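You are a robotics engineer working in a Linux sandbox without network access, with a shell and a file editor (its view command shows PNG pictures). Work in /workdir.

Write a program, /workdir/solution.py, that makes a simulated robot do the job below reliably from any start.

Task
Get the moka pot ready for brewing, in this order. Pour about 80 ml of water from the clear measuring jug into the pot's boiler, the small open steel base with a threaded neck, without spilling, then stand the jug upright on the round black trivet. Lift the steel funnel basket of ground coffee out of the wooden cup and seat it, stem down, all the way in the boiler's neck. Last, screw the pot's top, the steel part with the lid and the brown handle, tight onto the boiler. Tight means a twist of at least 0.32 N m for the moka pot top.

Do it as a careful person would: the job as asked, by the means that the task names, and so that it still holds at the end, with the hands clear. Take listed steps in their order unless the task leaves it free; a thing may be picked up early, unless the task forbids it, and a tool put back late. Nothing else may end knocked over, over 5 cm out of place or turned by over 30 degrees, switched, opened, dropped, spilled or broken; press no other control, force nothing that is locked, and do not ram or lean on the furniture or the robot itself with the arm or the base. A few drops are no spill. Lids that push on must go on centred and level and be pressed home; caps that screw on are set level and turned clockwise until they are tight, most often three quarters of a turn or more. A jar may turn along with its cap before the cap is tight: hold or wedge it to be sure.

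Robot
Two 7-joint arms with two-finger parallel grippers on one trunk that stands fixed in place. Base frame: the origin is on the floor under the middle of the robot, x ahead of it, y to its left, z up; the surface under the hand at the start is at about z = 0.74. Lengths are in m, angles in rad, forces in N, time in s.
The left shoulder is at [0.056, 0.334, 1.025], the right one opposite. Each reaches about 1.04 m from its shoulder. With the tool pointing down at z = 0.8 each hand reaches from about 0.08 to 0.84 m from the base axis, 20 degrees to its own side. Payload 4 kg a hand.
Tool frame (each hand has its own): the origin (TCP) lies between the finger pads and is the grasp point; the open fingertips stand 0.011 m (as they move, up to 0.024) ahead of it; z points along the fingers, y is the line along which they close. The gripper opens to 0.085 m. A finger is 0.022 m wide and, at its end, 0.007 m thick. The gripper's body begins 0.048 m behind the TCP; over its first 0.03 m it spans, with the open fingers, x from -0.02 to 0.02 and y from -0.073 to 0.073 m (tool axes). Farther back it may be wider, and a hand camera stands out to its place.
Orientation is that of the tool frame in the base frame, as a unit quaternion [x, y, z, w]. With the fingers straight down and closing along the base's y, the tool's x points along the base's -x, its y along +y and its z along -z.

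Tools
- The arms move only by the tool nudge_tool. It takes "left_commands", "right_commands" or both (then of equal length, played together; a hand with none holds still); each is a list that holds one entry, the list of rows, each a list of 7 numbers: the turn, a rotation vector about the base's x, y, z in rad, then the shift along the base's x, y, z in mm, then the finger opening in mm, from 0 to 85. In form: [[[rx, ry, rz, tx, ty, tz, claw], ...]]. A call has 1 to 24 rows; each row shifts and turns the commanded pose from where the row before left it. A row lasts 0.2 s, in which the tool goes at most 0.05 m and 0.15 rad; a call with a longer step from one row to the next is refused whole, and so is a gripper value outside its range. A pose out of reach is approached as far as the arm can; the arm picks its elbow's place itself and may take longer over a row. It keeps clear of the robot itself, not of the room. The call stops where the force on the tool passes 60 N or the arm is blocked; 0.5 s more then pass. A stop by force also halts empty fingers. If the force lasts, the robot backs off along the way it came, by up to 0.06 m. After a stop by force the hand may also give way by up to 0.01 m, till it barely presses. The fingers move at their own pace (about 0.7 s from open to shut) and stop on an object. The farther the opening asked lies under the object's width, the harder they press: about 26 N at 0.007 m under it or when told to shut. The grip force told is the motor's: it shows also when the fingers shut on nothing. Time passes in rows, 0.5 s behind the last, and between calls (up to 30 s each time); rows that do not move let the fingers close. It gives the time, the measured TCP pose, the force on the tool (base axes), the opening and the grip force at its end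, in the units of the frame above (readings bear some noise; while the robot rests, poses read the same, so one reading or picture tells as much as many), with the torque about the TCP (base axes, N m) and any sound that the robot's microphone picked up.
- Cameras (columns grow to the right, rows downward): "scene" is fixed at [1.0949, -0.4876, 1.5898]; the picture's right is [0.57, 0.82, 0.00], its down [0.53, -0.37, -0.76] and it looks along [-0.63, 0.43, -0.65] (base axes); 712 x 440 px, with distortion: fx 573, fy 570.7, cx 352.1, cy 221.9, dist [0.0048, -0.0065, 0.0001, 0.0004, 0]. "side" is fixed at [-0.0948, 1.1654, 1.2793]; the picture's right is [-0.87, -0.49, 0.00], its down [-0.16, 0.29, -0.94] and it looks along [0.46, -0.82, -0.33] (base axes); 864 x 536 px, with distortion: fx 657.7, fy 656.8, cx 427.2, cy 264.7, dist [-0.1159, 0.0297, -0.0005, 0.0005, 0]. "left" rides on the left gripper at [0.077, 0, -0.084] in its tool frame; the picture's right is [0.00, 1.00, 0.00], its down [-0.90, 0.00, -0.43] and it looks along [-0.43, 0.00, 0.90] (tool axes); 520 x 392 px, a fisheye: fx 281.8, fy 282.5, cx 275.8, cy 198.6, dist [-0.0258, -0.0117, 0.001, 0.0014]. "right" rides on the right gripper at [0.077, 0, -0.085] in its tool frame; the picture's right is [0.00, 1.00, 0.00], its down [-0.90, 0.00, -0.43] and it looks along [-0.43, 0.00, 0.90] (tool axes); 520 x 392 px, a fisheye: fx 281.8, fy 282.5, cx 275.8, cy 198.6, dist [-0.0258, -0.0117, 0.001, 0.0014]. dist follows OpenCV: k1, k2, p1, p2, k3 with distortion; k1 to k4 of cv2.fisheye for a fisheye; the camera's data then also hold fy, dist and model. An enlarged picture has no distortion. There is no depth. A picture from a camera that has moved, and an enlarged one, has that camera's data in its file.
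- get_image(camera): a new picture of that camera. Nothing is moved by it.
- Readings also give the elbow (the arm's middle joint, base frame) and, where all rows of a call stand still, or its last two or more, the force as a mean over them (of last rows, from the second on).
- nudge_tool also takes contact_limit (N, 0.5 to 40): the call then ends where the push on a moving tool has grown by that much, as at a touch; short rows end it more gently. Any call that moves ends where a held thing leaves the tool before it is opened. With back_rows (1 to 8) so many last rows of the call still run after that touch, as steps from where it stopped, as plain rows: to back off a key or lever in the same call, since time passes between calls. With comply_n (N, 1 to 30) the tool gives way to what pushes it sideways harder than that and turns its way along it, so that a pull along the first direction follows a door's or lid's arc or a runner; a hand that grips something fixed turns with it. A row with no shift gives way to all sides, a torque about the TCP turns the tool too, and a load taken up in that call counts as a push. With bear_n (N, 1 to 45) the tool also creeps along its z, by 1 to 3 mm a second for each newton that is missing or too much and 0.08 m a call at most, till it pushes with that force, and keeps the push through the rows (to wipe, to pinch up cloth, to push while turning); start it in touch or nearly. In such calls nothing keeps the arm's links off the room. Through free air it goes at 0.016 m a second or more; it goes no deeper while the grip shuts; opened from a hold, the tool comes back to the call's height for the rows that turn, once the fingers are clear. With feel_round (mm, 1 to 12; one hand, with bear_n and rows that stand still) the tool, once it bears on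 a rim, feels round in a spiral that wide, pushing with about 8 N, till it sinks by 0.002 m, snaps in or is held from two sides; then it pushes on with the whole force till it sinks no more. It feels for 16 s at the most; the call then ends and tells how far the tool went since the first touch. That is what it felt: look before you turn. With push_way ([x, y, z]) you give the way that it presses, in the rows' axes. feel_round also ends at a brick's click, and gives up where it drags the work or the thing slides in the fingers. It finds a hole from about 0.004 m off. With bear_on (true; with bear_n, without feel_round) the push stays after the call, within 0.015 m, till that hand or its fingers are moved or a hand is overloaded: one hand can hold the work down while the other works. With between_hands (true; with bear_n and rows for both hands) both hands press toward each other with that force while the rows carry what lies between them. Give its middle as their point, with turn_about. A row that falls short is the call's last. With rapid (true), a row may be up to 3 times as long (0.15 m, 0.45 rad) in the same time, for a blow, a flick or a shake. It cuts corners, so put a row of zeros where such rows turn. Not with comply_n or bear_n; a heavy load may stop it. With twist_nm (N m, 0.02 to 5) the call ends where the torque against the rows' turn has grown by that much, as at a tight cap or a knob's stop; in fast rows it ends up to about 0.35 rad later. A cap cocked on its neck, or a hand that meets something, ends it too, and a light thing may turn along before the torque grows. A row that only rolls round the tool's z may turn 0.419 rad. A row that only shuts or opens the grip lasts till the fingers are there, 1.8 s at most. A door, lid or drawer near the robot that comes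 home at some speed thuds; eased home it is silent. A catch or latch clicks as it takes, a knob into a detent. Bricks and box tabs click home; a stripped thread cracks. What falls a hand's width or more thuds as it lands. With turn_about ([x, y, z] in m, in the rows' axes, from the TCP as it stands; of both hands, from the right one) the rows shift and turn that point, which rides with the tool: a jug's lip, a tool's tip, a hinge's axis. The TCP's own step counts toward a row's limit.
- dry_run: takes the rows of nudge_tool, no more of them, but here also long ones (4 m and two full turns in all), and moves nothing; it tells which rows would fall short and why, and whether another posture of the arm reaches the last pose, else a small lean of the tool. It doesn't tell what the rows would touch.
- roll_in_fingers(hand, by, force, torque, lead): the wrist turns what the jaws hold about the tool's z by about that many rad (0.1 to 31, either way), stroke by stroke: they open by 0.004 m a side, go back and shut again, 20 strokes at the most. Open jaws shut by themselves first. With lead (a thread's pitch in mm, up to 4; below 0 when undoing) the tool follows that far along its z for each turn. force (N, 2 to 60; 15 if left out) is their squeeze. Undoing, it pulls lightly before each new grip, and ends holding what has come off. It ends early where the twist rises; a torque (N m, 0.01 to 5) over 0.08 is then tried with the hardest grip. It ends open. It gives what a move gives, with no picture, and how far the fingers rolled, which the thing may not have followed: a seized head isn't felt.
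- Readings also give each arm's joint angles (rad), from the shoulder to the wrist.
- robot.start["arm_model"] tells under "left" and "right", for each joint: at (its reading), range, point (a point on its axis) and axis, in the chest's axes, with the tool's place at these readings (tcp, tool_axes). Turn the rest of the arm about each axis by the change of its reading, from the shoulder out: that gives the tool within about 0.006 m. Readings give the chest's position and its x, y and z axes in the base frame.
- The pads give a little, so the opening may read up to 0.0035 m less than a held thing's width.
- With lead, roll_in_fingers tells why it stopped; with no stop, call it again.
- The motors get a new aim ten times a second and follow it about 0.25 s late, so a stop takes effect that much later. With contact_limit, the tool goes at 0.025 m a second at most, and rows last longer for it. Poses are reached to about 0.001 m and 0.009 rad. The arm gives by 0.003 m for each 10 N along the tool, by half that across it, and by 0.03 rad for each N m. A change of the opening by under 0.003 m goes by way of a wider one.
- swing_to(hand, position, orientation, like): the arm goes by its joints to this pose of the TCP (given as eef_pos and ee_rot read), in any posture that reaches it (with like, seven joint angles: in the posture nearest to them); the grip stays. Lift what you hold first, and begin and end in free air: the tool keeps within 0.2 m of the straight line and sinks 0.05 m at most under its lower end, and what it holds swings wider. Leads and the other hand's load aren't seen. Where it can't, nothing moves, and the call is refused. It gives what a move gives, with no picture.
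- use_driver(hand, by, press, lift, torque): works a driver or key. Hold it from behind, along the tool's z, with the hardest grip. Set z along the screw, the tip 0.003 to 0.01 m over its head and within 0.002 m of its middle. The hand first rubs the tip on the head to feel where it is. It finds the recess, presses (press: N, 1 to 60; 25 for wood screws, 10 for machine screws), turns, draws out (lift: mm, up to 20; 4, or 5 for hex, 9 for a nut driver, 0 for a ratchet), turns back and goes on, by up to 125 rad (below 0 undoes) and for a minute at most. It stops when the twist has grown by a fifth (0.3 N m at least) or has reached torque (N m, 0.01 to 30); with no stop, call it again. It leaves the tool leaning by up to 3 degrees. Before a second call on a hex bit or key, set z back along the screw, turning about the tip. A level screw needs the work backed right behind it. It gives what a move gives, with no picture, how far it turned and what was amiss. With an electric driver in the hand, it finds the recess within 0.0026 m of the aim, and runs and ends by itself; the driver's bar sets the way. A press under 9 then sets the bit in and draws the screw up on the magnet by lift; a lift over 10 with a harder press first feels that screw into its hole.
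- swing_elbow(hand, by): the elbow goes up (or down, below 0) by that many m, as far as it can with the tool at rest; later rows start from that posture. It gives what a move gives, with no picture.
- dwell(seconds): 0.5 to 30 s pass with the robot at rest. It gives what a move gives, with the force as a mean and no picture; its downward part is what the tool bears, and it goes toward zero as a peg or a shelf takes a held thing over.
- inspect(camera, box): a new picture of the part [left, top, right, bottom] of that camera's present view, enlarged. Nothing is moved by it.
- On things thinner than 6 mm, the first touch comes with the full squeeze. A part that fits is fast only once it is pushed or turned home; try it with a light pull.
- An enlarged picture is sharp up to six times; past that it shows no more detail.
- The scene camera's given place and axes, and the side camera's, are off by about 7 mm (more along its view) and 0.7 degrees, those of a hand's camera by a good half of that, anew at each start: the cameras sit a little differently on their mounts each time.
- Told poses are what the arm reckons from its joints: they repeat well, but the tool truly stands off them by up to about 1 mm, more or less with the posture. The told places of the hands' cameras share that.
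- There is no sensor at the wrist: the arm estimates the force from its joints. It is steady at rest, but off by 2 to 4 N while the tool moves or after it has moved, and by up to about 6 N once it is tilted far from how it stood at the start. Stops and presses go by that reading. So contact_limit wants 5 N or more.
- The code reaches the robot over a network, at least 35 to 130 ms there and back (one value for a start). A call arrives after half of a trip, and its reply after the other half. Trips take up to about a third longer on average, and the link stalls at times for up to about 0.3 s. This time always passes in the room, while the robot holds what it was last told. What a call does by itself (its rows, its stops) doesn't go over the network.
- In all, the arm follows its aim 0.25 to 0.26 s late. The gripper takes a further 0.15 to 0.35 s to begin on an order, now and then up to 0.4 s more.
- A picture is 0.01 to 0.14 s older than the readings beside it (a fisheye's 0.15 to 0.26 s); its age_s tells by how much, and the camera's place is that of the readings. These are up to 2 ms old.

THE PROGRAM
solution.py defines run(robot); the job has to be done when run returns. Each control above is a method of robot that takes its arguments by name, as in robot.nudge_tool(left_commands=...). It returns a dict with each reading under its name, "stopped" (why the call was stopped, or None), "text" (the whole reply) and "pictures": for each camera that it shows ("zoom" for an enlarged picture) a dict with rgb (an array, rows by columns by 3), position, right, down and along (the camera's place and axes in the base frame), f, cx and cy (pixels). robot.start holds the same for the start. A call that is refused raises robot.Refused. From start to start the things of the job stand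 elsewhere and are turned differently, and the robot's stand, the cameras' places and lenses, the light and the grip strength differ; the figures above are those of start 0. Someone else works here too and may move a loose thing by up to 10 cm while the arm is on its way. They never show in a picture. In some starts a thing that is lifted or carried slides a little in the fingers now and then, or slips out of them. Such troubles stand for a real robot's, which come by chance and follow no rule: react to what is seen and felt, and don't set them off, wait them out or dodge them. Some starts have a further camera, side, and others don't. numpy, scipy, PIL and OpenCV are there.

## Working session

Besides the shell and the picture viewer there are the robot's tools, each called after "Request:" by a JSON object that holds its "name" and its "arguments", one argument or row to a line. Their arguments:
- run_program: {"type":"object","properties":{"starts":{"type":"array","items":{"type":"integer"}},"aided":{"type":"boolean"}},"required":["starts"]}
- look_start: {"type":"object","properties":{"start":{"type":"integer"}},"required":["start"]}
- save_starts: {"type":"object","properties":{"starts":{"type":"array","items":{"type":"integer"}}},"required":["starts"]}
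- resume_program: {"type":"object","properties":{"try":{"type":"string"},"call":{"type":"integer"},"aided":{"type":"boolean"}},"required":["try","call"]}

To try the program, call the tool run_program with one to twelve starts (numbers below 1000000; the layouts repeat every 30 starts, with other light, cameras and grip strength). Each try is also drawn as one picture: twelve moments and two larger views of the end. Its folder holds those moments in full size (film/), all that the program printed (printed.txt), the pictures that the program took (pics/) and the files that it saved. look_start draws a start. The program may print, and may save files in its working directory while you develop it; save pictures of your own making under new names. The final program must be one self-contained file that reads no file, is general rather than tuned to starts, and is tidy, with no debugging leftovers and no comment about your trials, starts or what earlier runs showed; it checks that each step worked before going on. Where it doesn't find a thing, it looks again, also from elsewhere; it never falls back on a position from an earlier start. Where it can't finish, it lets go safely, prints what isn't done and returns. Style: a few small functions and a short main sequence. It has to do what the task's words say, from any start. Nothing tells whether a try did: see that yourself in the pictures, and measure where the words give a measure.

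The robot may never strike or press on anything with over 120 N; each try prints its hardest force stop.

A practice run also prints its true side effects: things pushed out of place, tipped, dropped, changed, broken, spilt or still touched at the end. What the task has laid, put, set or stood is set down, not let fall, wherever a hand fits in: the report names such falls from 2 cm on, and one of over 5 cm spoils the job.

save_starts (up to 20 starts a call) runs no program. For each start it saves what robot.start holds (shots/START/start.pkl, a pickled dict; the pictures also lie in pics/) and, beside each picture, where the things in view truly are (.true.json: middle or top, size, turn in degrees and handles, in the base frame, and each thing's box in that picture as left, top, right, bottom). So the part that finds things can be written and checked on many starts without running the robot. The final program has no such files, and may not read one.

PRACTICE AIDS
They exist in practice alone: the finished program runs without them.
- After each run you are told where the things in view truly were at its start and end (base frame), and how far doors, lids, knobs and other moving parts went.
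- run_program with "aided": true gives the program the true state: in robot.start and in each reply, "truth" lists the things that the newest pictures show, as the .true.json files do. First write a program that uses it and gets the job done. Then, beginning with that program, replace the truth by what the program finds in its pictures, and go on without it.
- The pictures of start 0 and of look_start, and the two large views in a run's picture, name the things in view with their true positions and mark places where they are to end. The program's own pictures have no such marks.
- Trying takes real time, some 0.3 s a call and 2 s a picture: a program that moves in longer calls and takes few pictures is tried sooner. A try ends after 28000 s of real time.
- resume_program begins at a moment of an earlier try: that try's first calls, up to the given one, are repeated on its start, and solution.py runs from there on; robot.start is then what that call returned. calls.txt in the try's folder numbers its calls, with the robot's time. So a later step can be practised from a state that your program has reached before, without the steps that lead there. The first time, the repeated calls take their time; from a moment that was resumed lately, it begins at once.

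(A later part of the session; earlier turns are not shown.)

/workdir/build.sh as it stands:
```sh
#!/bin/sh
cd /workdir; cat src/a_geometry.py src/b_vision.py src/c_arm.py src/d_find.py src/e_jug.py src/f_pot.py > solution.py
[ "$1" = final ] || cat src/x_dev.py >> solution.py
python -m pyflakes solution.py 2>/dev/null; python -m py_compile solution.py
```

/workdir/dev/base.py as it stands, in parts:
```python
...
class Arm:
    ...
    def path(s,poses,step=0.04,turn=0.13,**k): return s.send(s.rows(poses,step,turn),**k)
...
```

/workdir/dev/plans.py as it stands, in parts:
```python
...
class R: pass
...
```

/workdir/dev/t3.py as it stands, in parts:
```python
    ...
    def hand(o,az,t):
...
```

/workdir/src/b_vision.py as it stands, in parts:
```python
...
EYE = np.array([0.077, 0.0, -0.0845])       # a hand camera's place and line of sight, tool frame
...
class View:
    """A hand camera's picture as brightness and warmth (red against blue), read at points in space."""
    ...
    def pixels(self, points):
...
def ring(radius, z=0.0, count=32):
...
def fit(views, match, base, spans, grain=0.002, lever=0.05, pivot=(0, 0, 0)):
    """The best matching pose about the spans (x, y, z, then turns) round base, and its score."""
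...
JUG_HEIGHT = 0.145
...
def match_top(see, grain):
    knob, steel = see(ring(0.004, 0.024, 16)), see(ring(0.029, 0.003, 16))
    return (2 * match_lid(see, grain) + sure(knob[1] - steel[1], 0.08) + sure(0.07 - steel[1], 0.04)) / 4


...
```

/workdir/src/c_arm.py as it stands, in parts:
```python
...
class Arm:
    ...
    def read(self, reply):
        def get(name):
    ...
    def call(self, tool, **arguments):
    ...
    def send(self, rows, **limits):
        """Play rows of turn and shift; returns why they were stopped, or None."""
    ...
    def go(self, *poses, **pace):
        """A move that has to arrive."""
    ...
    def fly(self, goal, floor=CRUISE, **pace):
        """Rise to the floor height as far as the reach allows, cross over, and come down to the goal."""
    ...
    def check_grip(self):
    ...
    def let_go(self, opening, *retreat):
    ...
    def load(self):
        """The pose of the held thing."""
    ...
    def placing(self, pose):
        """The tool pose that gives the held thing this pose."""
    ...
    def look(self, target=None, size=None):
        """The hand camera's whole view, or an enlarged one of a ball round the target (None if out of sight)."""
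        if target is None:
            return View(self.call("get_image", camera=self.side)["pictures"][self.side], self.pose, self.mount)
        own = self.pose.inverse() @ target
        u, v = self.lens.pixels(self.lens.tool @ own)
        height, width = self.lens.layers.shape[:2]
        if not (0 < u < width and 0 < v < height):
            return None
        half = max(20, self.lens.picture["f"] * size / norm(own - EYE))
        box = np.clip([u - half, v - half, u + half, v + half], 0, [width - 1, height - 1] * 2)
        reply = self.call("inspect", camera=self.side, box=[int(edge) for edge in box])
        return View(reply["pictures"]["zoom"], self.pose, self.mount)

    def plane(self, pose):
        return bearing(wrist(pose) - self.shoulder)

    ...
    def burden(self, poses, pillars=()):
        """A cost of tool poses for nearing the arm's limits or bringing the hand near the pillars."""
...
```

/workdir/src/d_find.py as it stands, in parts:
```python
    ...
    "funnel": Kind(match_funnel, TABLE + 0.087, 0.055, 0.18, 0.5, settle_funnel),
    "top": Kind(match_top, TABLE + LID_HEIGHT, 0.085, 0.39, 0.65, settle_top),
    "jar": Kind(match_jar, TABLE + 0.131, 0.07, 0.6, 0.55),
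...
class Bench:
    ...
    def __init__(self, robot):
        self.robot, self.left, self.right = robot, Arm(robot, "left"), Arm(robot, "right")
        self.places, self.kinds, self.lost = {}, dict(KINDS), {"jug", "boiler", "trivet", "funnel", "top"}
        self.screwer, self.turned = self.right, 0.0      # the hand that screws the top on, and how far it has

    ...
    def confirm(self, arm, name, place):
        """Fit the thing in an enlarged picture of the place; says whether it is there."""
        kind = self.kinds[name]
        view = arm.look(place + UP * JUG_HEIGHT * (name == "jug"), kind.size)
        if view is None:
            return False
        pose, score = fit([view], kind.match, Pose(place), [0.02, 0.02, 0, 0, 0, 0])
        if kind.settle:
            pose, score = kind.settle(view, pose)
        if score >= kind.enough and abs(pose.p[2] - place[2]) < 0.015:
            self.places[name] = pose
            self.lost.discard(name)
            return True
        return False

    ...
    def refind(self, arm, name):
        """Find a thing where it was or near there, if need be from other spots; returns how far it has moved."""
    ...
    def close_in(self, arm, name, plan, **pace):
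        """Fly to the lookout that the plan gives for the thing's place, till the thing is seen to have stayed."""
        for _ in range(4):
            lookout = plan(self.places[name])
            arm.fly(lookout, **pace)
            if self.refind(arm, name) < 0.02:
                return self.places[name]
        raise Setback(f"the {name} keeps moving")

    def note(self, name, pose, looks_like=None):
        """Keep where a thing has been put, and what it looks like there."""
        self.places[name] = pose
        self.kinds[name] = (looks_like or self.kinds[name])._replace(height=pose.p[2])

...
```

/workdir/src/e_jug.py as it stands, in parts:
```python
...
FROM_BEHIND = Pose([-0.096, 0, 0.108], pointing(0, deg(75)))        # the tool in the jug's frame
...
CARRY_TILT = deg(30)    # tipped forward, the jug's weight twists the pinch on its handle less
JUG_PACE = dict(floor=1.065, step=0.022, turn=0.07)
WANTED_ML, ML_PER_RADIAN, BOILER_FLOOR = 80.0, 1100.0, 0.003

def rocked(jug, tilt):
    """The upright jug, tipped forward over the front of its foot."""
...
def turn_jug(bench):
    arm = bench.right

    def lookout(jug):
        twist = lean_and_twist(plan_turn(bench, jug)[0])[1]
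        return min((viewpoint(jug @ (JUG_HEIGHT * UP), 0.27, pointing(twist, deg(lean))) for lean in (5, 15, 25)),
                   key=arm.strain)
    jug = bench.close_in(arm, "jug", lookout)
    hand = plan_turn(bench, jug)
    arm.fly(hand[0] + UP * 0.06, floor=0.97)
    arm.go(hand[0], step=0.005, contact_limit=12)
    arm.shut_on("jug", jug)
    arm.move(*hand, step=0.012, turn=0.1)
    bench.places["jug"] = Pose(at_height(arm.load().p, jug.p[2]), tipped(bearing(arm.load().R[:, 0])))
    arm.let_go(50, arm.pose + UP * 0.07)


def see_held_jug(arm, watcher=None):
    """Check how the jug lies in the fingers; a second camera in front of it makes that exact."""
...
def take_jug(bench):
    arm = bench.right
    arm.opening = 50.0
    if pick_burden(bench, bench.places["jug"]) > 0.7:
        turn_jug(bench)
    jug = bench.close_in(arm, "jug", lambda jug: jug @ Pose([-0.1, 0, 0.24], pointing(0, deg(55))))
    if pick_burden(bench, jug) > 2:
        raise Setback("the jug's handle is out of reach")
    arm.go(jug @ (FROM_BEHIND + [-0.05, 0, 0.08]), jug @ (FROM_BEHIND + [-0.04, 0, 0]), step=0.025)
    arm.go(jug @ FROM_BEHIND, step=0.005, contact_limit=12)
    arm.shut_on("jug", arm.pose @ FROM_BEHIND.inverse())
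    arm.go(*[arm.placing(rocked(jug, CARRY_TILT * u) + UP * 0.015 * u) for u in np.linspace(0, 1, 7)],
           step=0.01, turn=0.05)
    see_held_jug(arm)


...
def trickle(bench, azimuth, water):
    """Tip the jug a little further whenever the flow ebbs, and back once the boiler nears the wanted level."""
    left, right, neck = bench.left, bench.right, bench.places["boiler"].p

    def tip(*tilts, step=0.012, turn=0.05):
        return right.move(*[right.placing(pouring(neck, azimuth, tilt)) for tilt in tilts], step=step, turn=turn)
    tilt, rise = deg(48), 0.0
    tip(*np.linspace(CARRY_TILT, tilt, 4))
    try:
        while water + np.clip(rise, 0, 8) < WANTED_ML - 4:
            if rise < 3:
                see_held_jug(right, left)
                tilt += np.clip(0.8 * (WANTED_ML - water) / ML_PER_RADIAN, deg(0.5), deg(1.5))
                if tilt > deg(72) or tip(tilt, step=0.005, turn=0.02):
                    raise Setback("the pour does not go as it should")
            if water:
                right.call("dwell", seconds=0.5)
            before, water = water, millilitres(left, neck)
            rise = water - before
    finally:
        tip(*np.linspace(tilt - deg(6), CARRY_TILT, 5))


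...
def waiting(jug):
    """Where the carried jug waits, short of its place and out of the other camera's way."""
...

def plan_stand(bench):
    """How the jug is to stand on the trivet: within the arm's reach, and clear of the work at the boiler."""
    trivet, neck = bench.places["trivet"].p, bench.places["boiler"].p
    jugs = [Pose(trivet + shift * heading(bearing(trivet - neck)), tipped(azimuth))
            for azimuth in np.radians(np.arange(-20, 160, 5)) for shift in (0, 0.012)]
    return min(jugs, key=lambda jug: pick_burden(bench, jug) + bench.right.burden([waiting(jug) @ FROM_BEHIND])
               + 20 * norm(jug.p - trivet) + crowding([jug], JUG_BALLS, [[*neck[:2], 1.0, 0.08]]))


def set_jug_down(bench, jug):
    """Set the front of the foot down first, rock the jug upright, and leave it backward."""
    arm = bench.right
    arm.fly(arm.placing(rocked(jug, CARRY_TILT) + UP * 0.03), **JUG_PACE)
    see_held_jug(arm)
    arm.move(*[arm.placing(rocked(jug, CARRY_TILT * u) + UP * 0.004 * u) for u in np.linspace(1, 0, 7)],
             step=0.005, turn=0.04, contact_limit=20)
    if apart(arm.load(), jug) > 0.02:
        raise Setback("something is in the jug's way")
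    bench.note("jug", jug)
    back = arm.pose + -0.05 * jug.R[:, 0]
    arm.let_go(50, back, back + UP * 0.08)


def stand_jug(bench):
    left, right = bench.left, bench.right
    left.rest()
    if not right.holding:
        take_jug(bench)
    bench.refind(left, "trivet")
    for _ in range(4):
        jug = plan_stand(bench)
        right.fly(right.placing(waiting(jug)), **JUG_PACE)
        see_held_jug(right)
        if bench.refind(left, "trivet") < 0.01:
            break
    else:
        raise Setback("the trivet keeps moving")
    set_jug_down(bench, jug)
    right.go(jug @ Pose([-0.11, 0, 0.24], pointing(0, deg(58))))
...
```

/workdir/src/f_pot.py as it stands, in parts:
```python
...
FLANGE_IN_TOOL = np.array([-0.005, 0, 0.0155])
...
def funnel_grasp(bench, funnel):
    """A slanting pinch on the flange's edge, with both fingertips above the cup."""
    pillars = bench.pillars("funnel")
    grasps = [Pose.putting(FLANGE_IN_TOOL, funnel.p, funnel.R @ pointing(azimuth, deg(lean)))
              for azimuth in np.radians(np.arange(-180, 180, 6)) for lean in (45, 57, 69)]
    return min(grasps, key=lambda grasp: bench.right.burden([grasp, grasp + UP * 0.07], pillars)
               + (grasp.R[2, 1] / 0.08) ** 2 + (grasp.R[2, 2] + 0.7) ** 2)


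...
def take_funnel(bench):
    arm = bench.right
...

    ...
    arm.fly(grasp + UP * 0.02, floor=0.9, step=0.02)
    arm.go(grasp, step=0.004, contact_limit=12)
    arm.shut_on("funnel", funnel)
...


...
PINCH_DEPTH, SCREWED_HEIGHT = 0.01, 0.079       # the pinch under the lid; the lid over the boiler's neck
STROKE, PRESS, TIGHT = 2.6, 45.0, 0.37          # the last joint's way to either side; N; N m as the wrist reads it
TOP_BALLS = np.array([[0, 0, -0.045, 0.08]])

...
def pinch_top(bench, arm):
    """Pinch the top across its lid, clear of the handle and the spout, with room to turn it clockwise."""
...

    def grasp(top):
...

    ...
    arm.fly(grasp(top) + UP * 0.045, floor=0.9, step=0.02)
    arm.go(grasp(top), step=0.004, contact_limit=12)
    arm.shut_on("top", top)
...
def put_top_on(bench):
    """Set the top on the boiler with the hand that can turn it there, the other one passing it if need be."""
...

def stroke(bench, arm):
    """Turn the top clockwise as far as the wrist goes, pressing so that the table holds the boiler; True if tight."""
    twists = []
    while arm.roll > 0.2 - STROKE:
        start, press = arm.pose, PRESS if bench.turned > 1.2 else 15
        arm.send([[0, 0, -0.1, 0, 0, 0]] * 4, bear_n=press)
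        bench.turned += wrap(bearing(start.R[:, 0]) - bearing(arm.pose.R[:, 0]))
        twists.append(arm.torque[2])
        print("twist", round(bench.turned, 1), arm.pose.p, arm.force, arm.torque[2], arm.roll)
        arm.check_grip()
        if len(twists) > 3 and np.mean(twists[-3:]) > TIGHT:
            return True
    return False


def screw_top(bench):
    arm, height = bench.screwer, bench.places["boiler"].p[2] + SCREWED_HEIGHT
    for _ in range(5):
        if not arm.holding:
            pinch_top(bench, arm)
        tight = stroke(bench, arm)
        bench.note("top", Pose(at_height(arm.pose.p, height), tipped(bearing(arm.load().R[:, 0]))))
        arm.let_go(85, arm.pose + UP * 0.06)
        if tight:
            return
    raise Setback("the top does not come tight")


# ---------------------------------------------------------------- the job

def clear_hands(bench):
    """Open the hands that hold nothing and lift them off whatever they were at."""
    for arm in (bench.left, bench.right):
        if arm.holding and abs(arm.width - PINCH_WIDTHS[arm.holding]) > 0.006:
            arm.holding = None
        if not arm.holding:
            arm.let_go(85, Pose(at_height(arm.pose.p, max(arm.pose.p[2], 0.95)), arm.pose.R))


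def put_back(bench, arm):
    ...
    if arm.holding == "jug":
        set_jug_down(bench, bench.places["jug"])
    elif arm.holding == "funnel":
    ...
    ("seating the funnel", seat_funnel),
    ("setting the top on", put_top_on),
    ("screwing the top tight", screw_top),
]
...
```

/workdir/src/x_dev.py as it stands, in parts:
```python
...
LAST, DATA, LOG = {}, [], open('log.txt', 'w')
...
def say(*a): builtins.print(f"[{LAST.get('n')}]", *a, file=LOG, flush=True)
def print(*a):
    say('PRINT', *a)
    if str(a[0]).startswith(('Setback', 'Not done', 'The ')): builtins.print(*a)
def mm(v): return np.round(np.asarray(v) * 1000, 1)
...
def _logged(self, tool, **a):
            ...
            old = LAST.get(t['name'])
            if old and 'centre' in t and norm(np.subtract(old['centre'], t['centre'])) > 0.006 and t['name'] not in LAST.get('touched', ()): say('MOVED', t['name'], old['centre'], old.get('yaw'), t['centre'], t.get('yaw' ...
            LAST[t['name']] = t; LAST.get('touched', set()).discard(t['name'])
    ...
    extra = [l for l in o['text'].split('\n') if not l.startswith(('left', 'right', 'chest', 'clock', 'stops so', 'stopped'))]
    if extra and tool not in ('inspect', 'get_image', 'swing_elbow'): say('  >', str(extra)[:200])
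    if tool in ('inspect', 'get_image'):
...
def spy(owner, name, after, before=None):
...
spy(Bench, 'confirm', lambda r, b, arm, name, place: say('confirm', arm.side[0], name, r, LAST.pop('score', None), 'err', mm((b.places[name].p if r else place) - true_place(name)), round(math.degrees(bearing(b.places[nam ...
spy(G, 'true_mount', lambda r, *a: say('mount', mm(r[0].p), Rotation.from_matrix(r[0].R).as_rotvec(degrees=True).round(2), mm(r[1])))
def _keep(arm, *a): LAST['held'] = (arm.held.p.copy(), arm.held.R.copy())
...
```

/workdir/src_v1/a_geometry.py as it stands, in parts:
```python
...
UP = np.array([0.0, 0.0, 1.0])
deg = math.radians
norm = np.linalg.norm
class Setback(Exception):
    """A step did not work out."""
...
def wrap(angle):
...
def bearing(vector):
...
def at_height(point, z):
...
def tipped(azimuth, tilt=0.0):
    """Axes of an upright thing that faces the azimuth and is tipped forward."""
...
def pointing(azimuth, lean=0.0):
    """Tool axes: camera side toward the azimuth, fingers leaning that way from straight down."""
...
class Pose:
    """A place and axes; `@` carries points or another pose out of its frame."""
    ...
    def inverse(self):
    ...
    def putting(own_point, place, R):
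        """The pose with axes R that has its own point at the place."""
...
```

```bash
cd /workdir; python - <<'EOF'
def sub(path, *pairs):
    s=open(path).read()
    for a,b in pairs:
        assert a in s, (path, a)
        s=s.replace(a,b)
    open(path,'w').write(s)
s=open('src/c_arm.py').read()
old=s[s.index('        """The hand camera\'s whole view, or'):s.index("    def plane(self")]
sub('src/c_arm.py',(old,'''        """The hand camera's whole view, or an enlarged one of a ball round the target."""
        if target is None:
            return View(self.call("get_image", camera=self.side)["pictures"][self.side], self.pose, self.mount)
        own, corner = self.pose.inverse() @ target, np.array(self.lens.layers.shape[1::-1]) - 1
        half = np.clip(self.lens.picture["f"] * size / norm(own - EYE), 20, corner.min() / 2)
        middle = np.clip(self.lens.pixels(self.lens.tool @ own), half, corner - half)
        reply = self.call("inspect", camera=self.side, box=[int(edge) for edge in (*middle - half, *middle + half)])
        return View(reply["pictures"]["zoom"], self.pose, self.mount)

'''))
sub('src/b_vision.py',("see(ring(0.004, 0.024, 16))","see(ring(0.0065, 0.024, 16))"))
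sub('src/d_find.py',('''        if view is None:
            return False
''',''),("0.085, 0.39, 0.65, settle_top","0.085, 0.39, 0.55, settle_top"),
('''    def note(self''','''    def make_sure(self, arm, name, match=None):
        """A last look, past whatever is in the way by now, that the thing is still where it was."""
        kind, place = self.kinds[name], self.places[name]
        view = arm.look(place.p + UP * JUG_HEIGHT * (name == "jug"), kind.size)
        seen, score = fit([view], match or kind.match, place, [0.012, 0.012, 0, 0, 0, 0])
        if score < 0.25 or norm(seen.p - place.p) > 0.008:
            raise Setback(f"the {name} has been moved")

    def note(self'''),
("self.screwer, self.turned = self.right, 0.0 ","self.screwer, self.turned = None, 0.0       "))
sub('src/e_jug.py',("80.0, 1100.0, 0.003","80.0, 1100.0, 0.006"),
('''    arm.go(hand[0], step=0.005''','''    bench.make_sure(arm, "jug", match_rim)
    arm.go(hand[0], step=0.005'''),
('''    arm.go(jug @ FROM_BEHIND, step=0.005''','''    bench.make_sure(arm, "jug", match_rim_from_behind)
    arm.go(jug @ FROM_BEHIND, step=0.005'''),
('''    arm.fly(arm.placing(rocked(jug, CARRY_TILT) + UP * 0.03), **JUG_PACE)
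    see_held_jug(arm)
''','''    see_held_jug(arm)
'''),
('''    set_jug_down(bench, jug)
    right.go''','''    right.fly(right.placing(hovering(jug)), **JUG_PACE)
    bench.make_sure(left, "trivet")
    set_jug_down(bench, jug)
    right.go'''),
('''def plan_stand''','''def hovering(jug):
    return rocked(jug, CARRY_TILT) + 0.03 * UP


def plan_stand'''),
('''    bench.refind(left, "trivet")
    for _ in range(4):''','''    for _ in range(4):'''),
("tilt, rise = deg(48), 0.0","tilt, rise = deg(50), 0.0"))
s=open('src/f_pot.py').read()
old=s[s.index("def stroke("):s.index("# ---------------------------------------------------------------- the job")]
sub('src/f_pot.py',(old,'''def stroke(bench, arm):
    """Turn the top clockwise as far as the wrist goes, pressing so that the table holds the boiler; True if it binds."""
    twists = []
    while arm.roll > 0.2 - STROKE:
        start = arm.pose
        arm.send([CLOCKWISE] * 4, bear_n=PRESS if bench.turned > 1.2 else 15)
        bench.turned += wrap(bearing(start.R[:, 0]) - bearing(arm.pose.R[:, 0]))
        twists.append(arm.torque[2])
        print("twist", round(bench.turned, 1), arm.pose.p, arm.force, arm.torque[2], arm.roll)
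        arm.check_grip()
        if len(twists) > 3 and np.mean(twists[-3:]) > TIGHT:
            return True
    return False


def screw_top(bench):
    if not bench.screwer:
        put_top_on(bench)
    arm, height = bench.screwer, bench.places["boiler"].p[2] + SCREWED_HEIGHT
    for _ in range(4):
        if not arm.holding:
            pinch_top(bench, arm)
        bound = stroke(bench, arm)
        if bound and bench.turned < LEAST_TURN:
            arm.send([-CLOCKWISE] * int(10 * bench.turned), bear_n=10)
            arm.go(arm.pose + UP * 0.05, step=0.005)
            bench.screwer = None
            raise Setback("the top has gone on askew")
        if bound:
            arm.send([[0, 0, 0, 0, 0, -np.clip((LAST_PRESS - arm.force[2]) * 0.3, 0, 3.5)], *[CLOCKWISE] * 3])
            print("last", arm.force, arm.torque[2])
        bench.note("top", Pose(at_height(arm.pose.p, height), tipped(bearing(arm.load().R[:, 0]))))
        arm.let_go(85, arm.pose + UP * 0.06)
        if bound:
            return
    raise Setback("the top does not come tight")


'''),
('''STROKE, PRESS, TIGHT = 2.6, 45.0, 0.37          # the last joint's way to either side; N; N m as the wrist reads it
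''','''STROKE, LEAST_TURN = 2.6, 3.6                   # the last joint's way to either side; the thread binds after more
PRESS, LAST_PRESS, TIGHT = 45.0, 54.0, 0.36     # N, N, N m
CLOCKWISE = np.array([0, 0, -0.1, 0, 0, 0])
'''),
('''    ("setting the top on", put_top_on),
    ("screwing the top tight", screw_top),''','''    ("screwing the top on", screw_top),'''),
('''    arm.go(grasp(top), step=0.004''','''    bench.make_sure(arm, "top")
    arm.go(grasp(top), step=0.004'''),
('''    arm.go(grasp, step=0.004''','''    bench.make_sure(arm, "funnel")
    arm.go(grasp, step=0.004'''),
('''        set_jug_down(bench, bench.places["jug"])''','''        arm.fly(arm.placing(hovering(bench.places["jug"])), **JUG_PACE)
        set_jug_down(bench, bench.places["jug"])'''),
('''    """A slanting pinch on the flange's edge, with both fingertips above the cup."""
    pillars = bench.pillars("funnel")
    grasps = [Pose.putting(FLANGE_IN_TOOL, funnel.p, funnel.R @ pointing(azimuth, deg(lean)))
              for azimuth in np.radians(np.arange(-180, 180, 6)) for lean in (45, 57, 69)]
    return min(grasps, key=lambda grasp: bench.right.burden([grasp, grasp + UP * 0.07], pillars)
               + (grasp.R[2, 1] / 0.08) ** 2 + (grasp.R[2, 2] + 0.7) ** 2)
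''','''    """A slanting pinch on the flange's edge, with both fingertips above the cup and the wrist well bent."""
    arm, pillars = bench.right, bench.pillars("funnel")

    def cost(grasp):
        straight = max(0, deg(30) - wrap(bearing(grasp.R[:, 2]) - arm.plane(grasp)))
        return arm.burden([grasp, grasp + UP * 0.07], pillars) + (grasp.R[2, 1] / 0.1) ** 2 + 6 * straight
    return min((Pose.putting(FLANGE_IN_TOOL, funnel.p, funnel.R @ pointing(azimuth, deg(lean)))
                for azimuth in np.radians(np.arange(0, 150, 4)) for lean in (45, 57, 69)), key=cost)
'''))
sub('src/x_dev.py',("spy(G, 'true_mount'","spy(Bench, 'make_sure', lambda r, b, arm, name, *a: say('sure', name, LAST.pop('score')[-1], mm(LAST['fit'].p - b.places[name].p)))\nspy(G, 'true_mount'"),
("""    say('PRINT', *a)
""","""    say('PRINT', *a, *([LAST.get('score')] if a[0] == 'Setback:' else []))
"""),
("if extra and tool not in","if extra and extra != ['every row is in reach'] and tool not in"),
("if old and 'centre' in t and","if old and t['name'] != 'moka pot lid' and 'centre' in t and"))
EOF
./build.sh; python dev/t1.py | cut -c1-100 | head -14
```

```text
0 funnel [0.847 0.107] lean 69 az 55 cost 0.73 | neck [0.455 0.238] az 90 aside -0.00 cost 0.11 [ 1.
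1 funnel [0.797 0.057] lean 69 az 55 cost 0.67 | neck [ 0.352 -0.206] az 80 aside -0.00 cost 0.17 [ 
2 funnel [0.847 0.107] lean 69 az 55 cost 0.73 | neck [0.536 0.125] az 80 aside -0.00 cost 0.54 [ 1.
3 funnel [0.747 0.157] lean 69 az 59 cost 0.43 | neck [0.396 0.152] az 90 aside -0.00 cost 0.13 [ 1.
4 funnel [0.747 0.107] lean 69 az 55 cost 0.66 | neck [0.318 0.076] az 100 aside -0.00 cost 0.13 [ 1
5 funnel [0.747 0.057] lean 69 az 55 cost 0.66 | neck [0.425 0.004] az 80 aside -0.00 cost 0.21 [ 1.
6 funnel [0.797 0.107] lean 69 az 55 cost 0.68 | neck [ 0.38  -0.088] az 90 aside -0.00 cost 0.14 [ 
7 funnel [0.797 0.057] lean 69 az 55 cost 0.67 | neck [ 0.313 -0.031] az 100 aside -0.00 cost 0.14 [
8 funnel [0.747 0.157] lean 69 az 59 cost 0.43 | neck [ 0.308 -0.032] az 100 aside -0.00 cost 0.15 [
9 funnel [0.797 0.057] lean 69 az 55 cost 0.67 | neck [ 0.356 -0.008] az 100 aside -0.00 cost 0.14 [
10 funnel [0.747 0.057] lean 69 az 55 cost 0.66 | neck [ 0.272 -0.081] az 110 aside -0.00 cost 0.17 
11 funnel [0.797 0.107] lean 69 az 55 cost 0.68 | neck [0.319 0.105] az 100 aside 0.00 cost 0.13 [ 1
12 funnel [0.847 0.107] lean 69 az 55 cost 0.73 | neck [0.367 0.095] az 100 aside -0.00 cost 0.12 [ 
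13 funnel [0.847 0.157] lean 69 az 55 cost 0.95 | neck [0.397 0.044] az 90 aside 0.00 cost 0.13 [ 1.
```

```bash
cd /workdir; cat > dev/sub.py <<'EOF'
def sub(path, *pairs):
    s=open(path).read()
    for a,b in pairs:
        assert a in s, (path, a)
        s=s.replace(a,b)
    open(path,'w').write(s)
def between(path, a, b):
    s=open(path).read(); i=s.index(a); return s[i:s.index(b,i)]
EOF
python - <<'EOF'
import sys; sys.path.insert(0,'dev')
from sub import *
sub('src/d_find.py',('''        if score < 0.25 or norm(seen.p - place.p) > 0.008:
            raise Setback(f"the {name} has been moved")
''','''        if (score < 0.25 or norm(seen.p - place.p) > 0.008) and norm(self.doubted - place.p) > 0.005:
            self.doubted = place.p
            raise Setback(f"the {name} seems to have been moved")
'''),('''        self.screwer, self.turned''','''        self.doubted = np.zeros(3)                       # the place that a last look did not bear out
        self.screwer, self.turned'''))
sub('src/e_jug.py',('''        jug = plan_stand(bench)
        right.fly(right.placing(waiting(jug)), **JUG_PACE)
''','''        right.fly(right.placing(waiting(plan_stand(bench))), **JUG_PACE)
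'''),('''        if bench.refind(left, "trivet") < 0.01:''','''        if bench.refind(left, "trivet") < 0.02:'''),
('''    right.fly(right.placing(hovering(jug))''','''    jug = plan_stand(bench)
    right.fly(right.placing(hovering(jug))'''))
EOF
./build.sh; cat > dev/brief.sh <<'EOF'
#!/bin/sh
# brief.sh RUN : the telling lines of the logs
for d in runs/$1*; do echo "== $d"; grep -v "ml 0.0\|hand same\|\] fly\|PRINT twist\|STOPPED.*as much as was asked\|spent\|${2:-@@@}" $d/log.txt | sed 's/stopped in row.*far along[^[]*//' | cut -c1-140; grep "twist" $d/log.txt | awk '{printf "%s:%s ", $4, $(NF-1)} END {print ""}'; done
EOF
chmod +x dev/brief.sh
```

```text
(no output)
```

Request:
{"name": "run_program", "arguments": {
  "starts": [32,40,47],
  "aided": true
}}

```text
start 32: the program ran to its end; ended at 385 s after 253 calls; force stops 0; side effects: none; picture: runs/028_start32/film.png
truly, at the start (base frame, m): measuring jug middle [0.444, -0.148, 0.812], turned -172.0 degrees; moka boiler middle [0.535, 0.122, 0.771], turned -100.0 degrees; trivet top [0.393, 0.114, 0.754], turned -93.0 degrees; coffee funnel basket middle [0.842, 0.104, 0.8], turned -33.0 degrees; moka boiler neck top [0.536, 0.125, 0.746], turned 26.0 degrees; moka pot lid middle [0.63, -0.15, 0.836], turned to -0.0 degrees (shut 0.0, open 112.0); moka pot top middle [0.63, -0.131, 0.787], turned -90.0 degrees; trivet middle [0.393, 0.114, 0.747], turned -93.0 degrees
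truly, at the end (base frame, m): measuring jug middle [0.383, 0.097, 0.827], turned -90.0 degrees; moka boiler middle [0.535, 0.122, 0.771], turned -100.0 degrees; trivet top [0.393, 0.114, 0.754], turned -93.0 degrees; coffee funnel basket middle [0.535, 0.125, 0.775], turned 16.0 degrees; moka boiler neck top [0.536, 0.125, 0.746], turned 27.0 degrees
truly, parts that move: moka pot lid turns from 0 (shut) to 112 (open) degrees: -0 at the start, -0 to -0 on the way, -0 at the end; frother switch slides from 0 (shut) to 8 (open) mm: 0 at the start, 0 to 0 on the way, 0 at the end; frother whisk turns from 0 (shut) to 360 (open) degrees: -0 at the start, -0 to -0 on the way, -0 at the end; mill crank turns from 0 (shut) to 360 (open) degrees: -0 at the start, -0 to -0 on the way, -0 at the end
Setback: the jug seems to have been moved
The boiler holds about 76 ml of water.
Setback: the right hand does not get where it should (stopped in row 8 (right hand): the held thing left the tool; the commanded pose is now the measured one)
Setback: the right hand does not get where it should (stopped in row 8 (right hand): the held thing left the tool; the commanded pose is now the measured one)
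Setback: the funnel seems to have been moved
Setback: the right hand does not get where it should (stopped in row 3 (right hand): the held thing left the tool; the commanded pose is now the measured one)
Setback: the funnel does not sit in the boiler's neck
Not done: seating the funnel, screwing the top on

start 40: the program ran to its end; ended at 474 s after 265 calls; force stops 0; side effects: spilled 15 ml or g; something was spilt; picture: runs/028_start40/film.png
truly, at the start (base frame, m): measuring jug middle [0.355, -0.396, 0.812], turned 47.0 degrees; moka boiler middle [0.269, -0.08, 0.771], turned 167.0 degrees; trivet top [0.486, 0.391, 0.754], turned 107.0 degrees; coffee funnel basket middle [0.742, 0.054, 0.8], turned -33.0 degrees; moka boiler neck top [0.272, -0.081, 0.746], turned -66.0 degrees; moka pot lid middle [0.53, -0.2, 0.836], turned to -0.0 degrees (shut 0.0, open 112.0); moka pot top middle [0.53, -0.181, 0.787], turned -90.0 degrees; steel measuring spoon middle [0.537, -0.382, 0.743], turned 75.0 degrees
truly, at the end (base frame, m): measuring jug middle [0.482, 0.369, 0.827], turned -104.0 degrees; moka boiler middle [0.269, -0.08, 0.771], turned 168.0 degrees; trivet top [0.486, 0.391, 0.754], turned 107.0 degrees; coffee funnel basket middle [0.514, -0.021, 0.759], turned 178.0 degrees; moka boiler neck top [0.272, -0.081, 0.746], turned -66.0 degrees; frother switch middle [0.525, -0.61, 0.769], slid to 0.0 (shut 0.0, open 0.008)
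truly, parts that move: moka pot lid turns from 0 (shut) to 112 (open) degrees: -0 at the start, -0 to -0 on the way, -0 at the end; frother switch slides from 0 (shut) to 8 (open) mm: 0 at the start, 0 to 0 on the way, 0 at the end; frother whisk turns from 0 (shut) to 360 (open) degrees: -0 at the start, -0 to -0 on the way, -0 at the end; mill crank turns from 0 (shut) to 360 (open) degrees: -0 at the start, -0 to -0 on the way, -0 at the end
Setback: the jug seems to have been moved
The boiler holds about 74 ml of water.
Setback: the right hand does not get where it should (stopped in row 23 (right hand): the held thing left the tool; the commanded pose is now the measured one)
Setback: lost sight of the funnel
Setback: could not find the funnel
Setback: could not find the funnel
Setback: could not find the funnel
Not done: seating the funnel, screwing the top on

start 47: the program ran to its end; ended at 631 s after 517 calls; force stops 0; side effects: moka top tipped; picture: runs/028_start47/film.png
truly, at the start (base frame, m): measuring jug middle [0.396, -0.262, 0.812], turned -7.0 degrees; moka boiler middle [0.435, -0.11, 0.771], turned -105.0 degrees; trivet top [0.436, 0.477, 0.754], turned 32.0 degrees; coffee funnel basket middle [0.792, 0.054, 0.8], turned -33.0 degrees; moka boiler neck top [0.436, -0.107, 0.746], turned 21.0 degrees; moka pot lid middle [0.58, -0.2, 0.836], turned to -0.0 degrees (shut 0.0, open 112.0); moka pot top middle [0.58, -0.181, 0.787], turned -90.0 degrees; jar lid middle [0.781, 0.158, 0.863], turned 8.0 degrees; steel measuring spoon middle [0.587, -0.383, 0.743], turned 75.0 degrees; coffee bean jar middle [0.781, 0.158, 0.805], turned 8.0 degrees; wooden grounds cup middle [0.787, 0.051, 0.778], turned -70.0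 degrees
truly, at the end (base frame, m): measuring jug middle [0.432, 0.459, 0.827], turned -106.0 degrees; moka boiler middle [0.434, -0.12, 0.771], turned -102.0 degrees; trivet top [0.436, 0.477, 0.754], turned 32.0 degrees; coffee funnel basket middle [0.434, -0.117, 0.775], turned 0.0 degrees; moka boiler neck top [0.434, -0.117, 0.746], turned 24.0 degrees
truly, parts that move: moka pot lid turns from 0 (shut) to 112 (open) degrees: -0 at the start, -0 to 13.2 on the way, 13.2 at the end; frother switch slides from 0 (shut) to 8 (open) mm: 0 at the start, 0 to 0 on the way, 0 at the end; frother whisk turns from 0 (shut) to 360 (open) degrees: -0 at the start, -0 to -0 on the way, -0 at the end; mill crank turns from 0 (shut) to 360 (open) degrees: -0 at the start, -0 to -0 on the way, -0 at the end
Setback: the jug seems to have been moved
Setback: the boiler holds too little water
The boiler holds about 73 ml of water.
Setback: the funnel does not go into the boiler's neck
Setback: the right hand does not get where it should (stopped in row 9 (right hand): the held thing left the tool; the commanded pose is now the measured one)
Setback: lost sight of the top
Setback: could not find the top
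Setback: could not find the top
Setback: could not find the top
Not done: screwing the top on
```

```bash
cd /workdir; dev/brief.sh 028_start32 | sed -n '9,200p'; dev/brief.sh 028_start40 | sed -n '9,200p' | grep -v "confirm . funnel False"
```

```text
[36] ==== step True clock 76.3 wall 99
[52] mount [ 0.7  6.  -4.9] [ 0.1   0.   -0.17] 0.3
[53] confirm r boiler True [0.83, 0.83, 0.83] err [-0.6  0.6 -0. ] 0 [0.535 0.126]
[55] ==== step True clock 119.2 wall 152
[57] confirm r jug True [0.72, 0.83, 0.96] err [-0.4  0.4 -2.9] 8 [ 0.458 -0.146]
[60] PRINT Setback: the jug seems to have been moved [0.19]
[67] confirm r jug True [0.71, 0.83, 0.95] err [-0.2  0.6 -2.8] 8 [ 0.458 -0.145]
[70] sure jug 0.21 [-1.4 -3.4  0. ]
[80] confirm r jug True [0.63, 0.73, 0.75] err [-0.2  0.6  0. ] 113 [ 0.459 -0.145]
[82] sure jug 0.03 [-0.7  5.   0. ]
[92] confirm l boiler True [0.66] err [-0.9  3.3 -0. ] 0 [0.535 0.128]
[96] jug in hand NEW 1 0.57 sag 0.8 [-1.9 -1.9 -0.7] tilt 49.9 true 51 lip err [-0.4  2.9  1.6] used [-0.4  2.9  1.6]
[108] jug in hand NEW 1 0.58 sag 3.7 [-1.1 -0.7 -2.5] tilt 57.5 true 55 lip err [ 1.2 -3.1 -5.2] used [ 1.2 -3.1 -5.2]
[112] jug in hand NEW 1 0.5 sag 1.1 [-2.1 -0.6 -1. ] tilt 53.6 true 54 lip err [1.6 1.9 0.1] used [1.6 1.9 0.1]
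[126]   ml 29.1 0.61 t 206.8
[128]   ml 28.1 0.63 t 208.0
[133]   ml 66.3 0.61 t 211.4
[135]   ml 71.7 0.62 t 212.6
[137]   ml 76.3 0.73 t 216.5
[137] PRINT The boiler holds about 76 ml of water.
[137] ==== step True clock 216.5 wall 497
[143] confirm l trivet True [0.71] err [ 1.1 -0.   0. ] 0 [0.394 0.114]
[146] sure trivet 0.51 [-0.2  0.6  0. ]
[153] confirm r jug True [0.54, 0.76, 0.82] err [-0.3  1.2  0.8] 90 [0.383 0.113]
[153] ==== step True clock 242.3 wall 553
[157] confirm r funnel True [0.51, 0.87] err [-1.9  0.5  1. ] -1 [0.845 0.108]
[159] confirm r jar True [0.89] err [-1.1 -0.5  0. ] 0 [0.83  0.208]
[162] sure funnel 0.84 [ 1.5 -0.4 -0.2]
[165]   ! STOPPED right nudge_tool stopped in row 8 (right hand): the held thing left the tool; the commanded pose is now the measured one
[165] PRINT Setback: the right hand does not get where it should (stopped in row 8 (right hand): the held thing left the tool; the commanded
[173] confirm r funnel True [0.92, 0.93] err [-5.9 -2.6  0.6] 0 [0.84  0.102]
[175] confirm r jar True [0.89] err [-0.6  0.   0. ] 0 [0.83  0.208]
[178] sure funnel 0.91 [ 0.9 -0.5 -0. ]
[182] funnel in hand 0.79 [-4.6 -0.  15.4] [ 0.928 -0.034 -0.372] tilt 0.5 true 1 err [-0.1  0.8 -1.3]
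[184]   ! STOPPED right nudge_tool stopped in row 8 (right hand): the held thing left the tool; the commanded pose is now the measured one
[184]   > ['heard: thud']
[184] PRINT Setback: the right hand does not get where it should (stopped in row 8 (right hand): the held thing left the tool; the commanded
[191] confirm r funnel True [0.85, 0.86] err [-6.5 -2.8  0.1] 0 [0.842 0.1  ]
[193] confirm r jar True [0.94] err [-1.1 -0.4  0. ] 0 [0.83  0.208]
[195] MOVED coffee funnel basket [0.843, 0.1, 0.8] -29.0 [0.836, 0.104, 0.8] -29.0 19
[196] PRINT Setback: the funnel seems to have been moved [0.27]
[204] confirm r funnel True [0.27, 0.34, 0.87] err [-14.5   1.4  -0.6] 1 [0.827 0.108]
[206] confirm r jar True [0.93] err [-1.5 -0.4  0. ] 0 [0.83  0.208]
[209] sure funnel 0.85 [ 0.8 -0.1  0.3]
[211] MOVED wooden grounds cup [0.837, 0.101, 0.778] -70.0 [0.841, 0.107, 0.778] -62.0 0
[212] MOVED wooden grounds cup [0.841, 0.107, 0.778] -62.0 [0.82, 0.113, 0.778] -61.0 0
[212]   ! STOPPED right nudge_tool stopped in row 3 (right hand): the held thing left the tool; the commanded pose is now the measured one
[212] PRINT Setback: the right hand does not get where it should (stopped in row 3 (right hand): the held thing left the tool; the commanded
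[220] confirm r funnel True [0.39, 0.66] err [-13.4  -1.   -0.5] 0 [0.808 0.116]
[224] confirm r funnel True [0.5, 0.87] err [-14.2  -1.5   0.6] 1 [0.807 0.115]
[226] confirm r jar True [0.91] err [-1.1 -0.6  0. ] 0 [0.83  0.207]
[229] sure funnel 0.76 [ 1.1 -0.1  0.3]
[234] funnel in hand 0.72 [-4.9 -0.  17.1] [ 0.84  -0.076 -0.538] tilt 19.2 true 21 err [-1.5 -0.5  1. ]
[237] confirm r boiler True [0.59] err [-0.3 -0.4 -0. ] 0 [0.536 0.125]
[238] funnel in hand 0.78 [-4.5  0.2 17.2] [ 0.852 -0.083 -0.516] tilt 1.5 true 2 err [ 0.2 -1.6  1.4]
[241] funnel in hand 0.79 [-5.3 -0.  17.4] [ 0.845 -0.082 -0.528] tilt 1.0 true 3 err [ 0.4 -1.5  0.9]
[242] PRINT flange above neck [0.0002 0.0003 0.0084]
[246] confirm r funnel True [0.72, 0.77] err [-4.3 -2.8 -0.3] 0 [0.536 0.125]
[246] PRINT seated [ 0.      0.0006 -0.0012] [ 0.1245 -0.0934  0.9878]
[246] PRINT Setback: the funnel does not sit in the boiler's neck None
[250] ==== step False clock 370.2 wall 860
[251] ==== step True clock 371.1 wall 860
[253] ==== step True clock 385.3 wall 873
[253] PRINT Not done: seating the funnel, screwing the top on

[36] ==== step True clock 76.6 wall 112
[52] mount [ 0.2 -5.7 -3.5] [ 0.26 -0.39  0.47] 0.7
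[53] confirm r boiler True [0.78, 0.71, 0.75] err [-0.7 -0.3 -0. ] 0 [ 0.271 -0.081]
[55] ==== step True clock 113.5 wall 162
[57] confirm r jug True [0.7, 0.76, 0.9] err [-1.2 -1.5 -0.9] -133 [ 0.344 -0.408]
[60] PRINT Setback: the jug seems to have been moved [0.16]
[67] confirm r jug True [0.61, 0.56, 0.9] err [-1.7 -1.4 -1.3] -132 [ 0.343 -0.408]
[70] sure jug 0.16 [-1.8 -1.1  0. ]
[80] confirm r jug True [0.61, 0.75, 0.76] err [ 0.3 -0.3  0.1] 80 [ 0.344 -0.41 ]
[82] sure jug 0.26 [0.4 0.7 0. ]
[92] jug in hand NEW 0 0.5 sag 3.9 [-4.7  0.1  4.2] tilt 33.9 true 35 lip err [-0.9  2.4 -1.6] used [-0.9  2.4 -1.6]
[93] confirm l boiler True [0.65] err [ 0.4  0.9 -0. ] 0 [ 0.272 -0.08 ]
[101] jug in hand NEW 1 0.47 sag 4.5 [-2.7 -1.8  2.8] tilt 52.3 true 53 lip err [ 1.6  1.2 -0.9] used [ 1.6  1.2 -0.9]
[117] jug in hand NEW 1 0.42 sag 4.6 [-2.9 -5.3  2.3] tilt 57.6 true 58 lip err [ 5.6  1.9 -1.1] used [ 5.6  1.9 -1.1]
[121] jug in hand NEW 1 0.46 sag 4.8 [-2.5 -3.5  1.6] tilt 59.4 true 60 lip err [ 8.4  3.3 -0.8] used [ 8.4  3.3 -0.8]
[123]   ml 4.5 0.61 t 201.8
[125]   ml 20.9 0.6 t 202.9
[127]   ml 30.0 0.62 t 204.1
[129]   ml 30.0 0.61 t 205.3
[134]   ml 49.0 0.58 t 208.6
[136]   ml 52.7 0.55 t 209.7
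[138]   ml 53.6 0.58 t 211.1
[143]   ml 71.7 0.58 t 214.3
[145]   ml 74.4 0.68 t 218.1
[145] PRINT The boiler holds about 74 ml of water.
[145] ==== step True clock 218.1 wall 561
[152] confirm l trivet True [0.81] err [ 0.5 -2.5  0. ] 0 [0.487 0.388]
[155] sure trivet 0.44 [-1.1  1.   0. ]
[156] jug in hand NEW 0 0.6 sag 9.6 [-4.7 -2.5  3.7] tilt 34.7 true 36 lip err [ 2.9  0.6 -0.3] used [ 2.9  0.6 -0.3]
[162] confirm r jug True [0.46, 0.76, 0.76] err [-0.8 -0.4 -0.5] 76 [0.485 0.383]
[162] ==== step True clock 249.7 wall 624
[166] confirm r funnel True [0.54, 0.83] err [-1.8 -0.9  2.6] 0 [0.745 0.056]
[168] confirm r jar True [0.78] err [-2.  -8.2  0. ] 0 [0.729 0.15 ]
[171] sure funnel 0.75 [ 0.9 -0.6 -0.1]
[175] funnel in hand 0.77 [-7.6  0.2 17.1] [ 0.927  0.009 -0.375] tilt 9.9 true 11 err [ 0.1 -0.8 -1.5]
[177]   ! STOPPED right nudge_tool stopped in row 23 (right hand): the held thing left the tool; the commanded pose is now the measured one
[177]   > ['heard: thud']
[177] PRINT Setback: the right hand does not get where it should (stopped in row 23 (right hand): the held thing left the tool; the commande
[190] MOVED lid [1.03, -0.21, 0.873] -102.0 [1.02, -0.32, 0.913] -102.0 0
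[191] MOVED lid [1.02, -0.32, 0.913] -102.0 [1.03, -0.21, 0.873] -102.0 0
[191] MOVED lid [1.03, -0.21, 0.873] -102.0 [1.02, -0.32, 0.913] -102.0 0
[192] MOVED lid [1.02, -0.32, 0.913] -102.0 [1.03, -0.21, 0.873] -102.0 0
[192] PRINT Setback: lost sight of the funnel None
[215] PRINT Setback: could not find the funnel None
[237] PRINT Setback: could not find the funnel None
[259] PRINT Setback: could not find the funnel None
[263] ==== step False clock 472.7 wall 973
[264] ==== step True clock 473.5 wall 974
[265] ==== step True clock 474.2 wall 975
[265] PRINT Not done: seating the funnel, screwing the top on
```

```bash
cd /workdir; dev/brief.sh 028_start47 | sed -n '9,300p' | grep -v "confirm . top False" | awk '!/  ml /{print; last=0} /  ml /{printf "%s %s;", $1,$3}' | cut -c1-400
```

```text
[34] ==== step True clock 74.9 wall 112
[52] mount [ 5.3 -0.9  0.5] [ 0.38  0.35 -0.08] 0.4
[53] confirm r boiler True [0.79, 0.78, 0.72] err [-0.3 -0.4 -0. ] 0 [ 0.436 -0.107]
[55] ==== step True clock 113.3 wall 163
[57] confirm r jug True [0.69, 0.87, 0.91] err [-0.6  0.1 -0.3] 173 [ 0.381 -0.26 ]
[60] PRINT Setback: the jug seems to have been moved [0.1]
[67] confirm r jug True [0.69, 0.89, 0.92] err [-0.5  0.7  0.5] 173 [ 0.381 -0.26 ]
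[70] sure jug 0.12 [-1.2  1.3  0. ]
[79] confirm r jug True [0.47, 0.59, 0.65] err [ 0.7 -0.5  1.6] 110 [ 0.382 -0.261]
[81] sure jug 0.25 [-0.1  0.7  0. ]
[85] jug in hand NEW 0 0.26 sag 4.0 [ 4.4  0.8 -3.1] tilt 33.5 true 33 lip err [ 1.9 -3.3  4.9] used [ 1.9 -3.3  4.9]
[90] jug in hand NEW 0 0.48 sag 10.7 [-6.   1.   1.5] tilt 37.3 true 38 lip err [0.7 2.  0.2] used [0.7 2.  0.2]
[91] confirm l boiler True [0.72] err [-1.   1.6 -0. ] 0 [ 0.435 -0.105]
[95] jug in hand NEW 1 0.46 sag 11.0 [-5.1  2.2  1.4] tilt 49.7 true 50 lip err [-4.1  1.6 -0. ] used [-4.1  1.6 -0. ]
[123] jug in hand NEW 1 0.46 sag 11.1 [-4.9 -0.4  0.9] tilt 60.7 true 61 lip err [-4.6  2.1 -0.5] used [-4.6  2.1 -0.5]
[125] 26.3;[127] 35.4;[129] 42.7;[131] 47.2;[133] 52.7;[135] 53.6;[137] jug in hand NEW 1 0.48 sag 11.0 [-4.8  4.5  1.2] tilt 61.8 true 62 lip err [-4.2  0.9 -0.2] used [-4.2  0.9 -0.2]
[140] 68.1;[142] 71.7;[142] PRINT Setback: the boiler holds too little water None
[151] confirm l boiler True [0.59] err [-1.   1.9 -0. ] 0 [ 0.435 -0.105]
[152] 71.7;[155] jug in hand NEW 1 0.54 sag 11.5 [-5.6  1.5 -0. ] tilt 50.2 true 51 lip err [-6.9  2.6  0.9] used [-6.9  2.6  0.9]
[158] 71.7;[160] jug in hand NEW 1 0.39 sag 11.4 [-5.6 -2.2  0.6] tilt 50.6 true 51 lip err [-2.1  1.5 -0.4] used [-2.1  1.5 -0.4]
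[163] 70.8;[165] jug in hand NEW 1 0.46 sag 14.0 [-11.1   1.1   3.5] tilt 53.7 true 54 lip err [-1.5  2.2  0. ] used [-1.5  2.2  0. ]
[168] 71.7;[173] 71.7;[178] 71.7;[183] 70.8;[188] 71.7;[193] 71.7;[198] 70.8;[203] 71.7;[208] 71.7;[213] 71.7;[218] 70.8;[223] 71.7;[228] 71.7;[233] 71.7;[235] jug in hand NEW 1 0.46 sag 14.1 [-10.6   5.2   3.5] tilt 58.1 true 58 lip err [-5.7  1.  -0.9] used [-5.7  1.  -0.9]
[238] 71.7;[240] jug in hand NEW 1 0.54 sag 14.1 [-11.2   2.7   3.5] tilt 58.7 true 59 lip err [-9.3  2.4 -0.6] used [-9.3  2.4 -0.6]
[243] 70.8;[245] jug in hand NEW 1 0.46 sag 13.9 [-10.9   8.1   4. ] tilt 58.6 true 59 lip err [-11.8   1.6  -0.5] used [-11.8   1.6  -0.5]
[248] 71.7;[250] jug in hand NEW 1 0.47 sag 14.0 [-10.5   5.4   3.6] tilt 59.7 true 60 lip err [-15.4   2.7  -0. ] used [-15.4   2.7  -0. ]
[253] 71.7;[255] jug in hand NEW 1 0.42 sag 14.1 [-10.3   7.8   3.6] tilt 60.3 true 61 lip err [-13.9   2.5  -0.1] used [-13.9   2.5  -0.1]
[258] 71.7;[260] jug in hand NEW 1 0.5 sag 14.0 [-10.9   3.7   3.9] tilt 60.4 true 61 lip err [-13.3   3.3  -0. ] used [-13.3   3.3  -0. ]
[263] 72.6;[268] 71.7;[270] jug in hand NEW 1 0.5 sag 13.9 [-10.9   0.8   3.9] tilt 61.0 true 61 lip err [-8.3  1.9 -0.6] used [-8.3  1.9 -0.6]
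[273] 74.4;[275] 72.6;[275] PRINT The boiler holds about 73 ml of water.
[275] ==== step True clock 307.1 wall 1006
[282] confirm l trivet True [0.61] err [ 0.2 -1.1  0. ] 0 [0.436 0.476]
[286] sure trivet 0.49 [0.2 0.7 0. ]
[293] confirm r jug True [0.54, 0.75, 0.87] err [ 0.7 -1.   0.9] 74 [0.437 0.472]
[293] ==== step True clock 343.2 wall 1084
[297] confirm r funnel True [0.55, 0.84] err [-0.8 -2.   3.7] 0 [0.796 0.055]
[299] confirm r jar True [0.89] err [-0.3 -2.5  0. ] 0 [0.781 0.156]
[302] sure funnel 0.77 [ 0.2 -0.4 -0. ]
[306] funnel in hand 0.79 [-6.9  0.9 18. ] [ 0.924  0.006 -0.381] tilt 10.9 true 12 err [-0.1 -1.1 -1.5]
[310] confirm r boiler True [0.58] err [-0.3 -3.1 -0. ] 0 [ 0.436 -0.11 ]
[311] funnel in hand 0.86 [-7.1  0.7 17.9] [ 0.929 -0.011 -0.371] tilt 0.9 true 2 err [-0.1 -1.4 -1.2]
[314] funnel in hand 0.85 [-7.1  0.9 18.1] [ 0.929 -0.011 -0.371] tilt 0.2 true 1 err [ 1.  -0.9 -1.8]
[315] MOVED moka boiler [0.435, -0.11, 0.771] -105.0 [0.434, -0.116, 0.771] -104.0 0
[315] PRINT flange above neck [ 0.     -0.0001  0.016 ]
[316] PRINT Setback: the funnel does not go into the boiler's neck None
[321] confirm r boiler True [0.55] err [ 0.  -3.1 -0. ] 0 [ 0.435 -0.116]
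[322] funnel in hand 0.85 [-6.9  0.7 18.5] [ 0.994 -0.017 -0.107] tilt 15.5 true 16 err [-0.  -0.9 -1.2]
[325] funnel in hand 0.82 [-7.   0.8 19.6] [ 0.995 -0.02  -0.094] tilt 0.9 true 2 err [ 0.3 -0.7 -1.8]
[326] PRINT flange above neck [-0.0002 -0.0005  0.0037]
[330] confirm r funnel True [0.83, 0.84] err [-3.2 -3.8  1.5] 0 [ 0.436 -0.118]
[330] PRINT seated [ 0.0008 -0.0016  0.0005] [ 0.0375 -0.0187  0.9991]
[330] ==== step True clock 407.5 wall 1267
[335] confirm r top True [0.87, 0.64] err [-0.9 -0.4 -0. ] 94 [ 0.579 -0.2  ]
[338] sure top 0.84 [ 1.1 -1.2  0. ]
[344]   ! STOPPED right nudge_tool stopped in row 9 (right hand): the held thing left the tool; the commanded pose is now the measured one
[344] PRINT Setback: the right hand does not get where it should (stopped in row 9 (right hand): the held thing left the tool; the commanded
[372] PRINT Setback: lost sight of the top None
[419] PRINT Setback: could not find the top None
[465] PRINT Setback: could not find the top None
[511] PRINT Setback: could not find the top None
[515] ==== step False clock 629.6 wall 1636
[516] ==== step True clock 630.4 wall 1637
[517] ==== step True clock 631.1 wall 1637
[517] PRINT Not done: screwing the top on
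```

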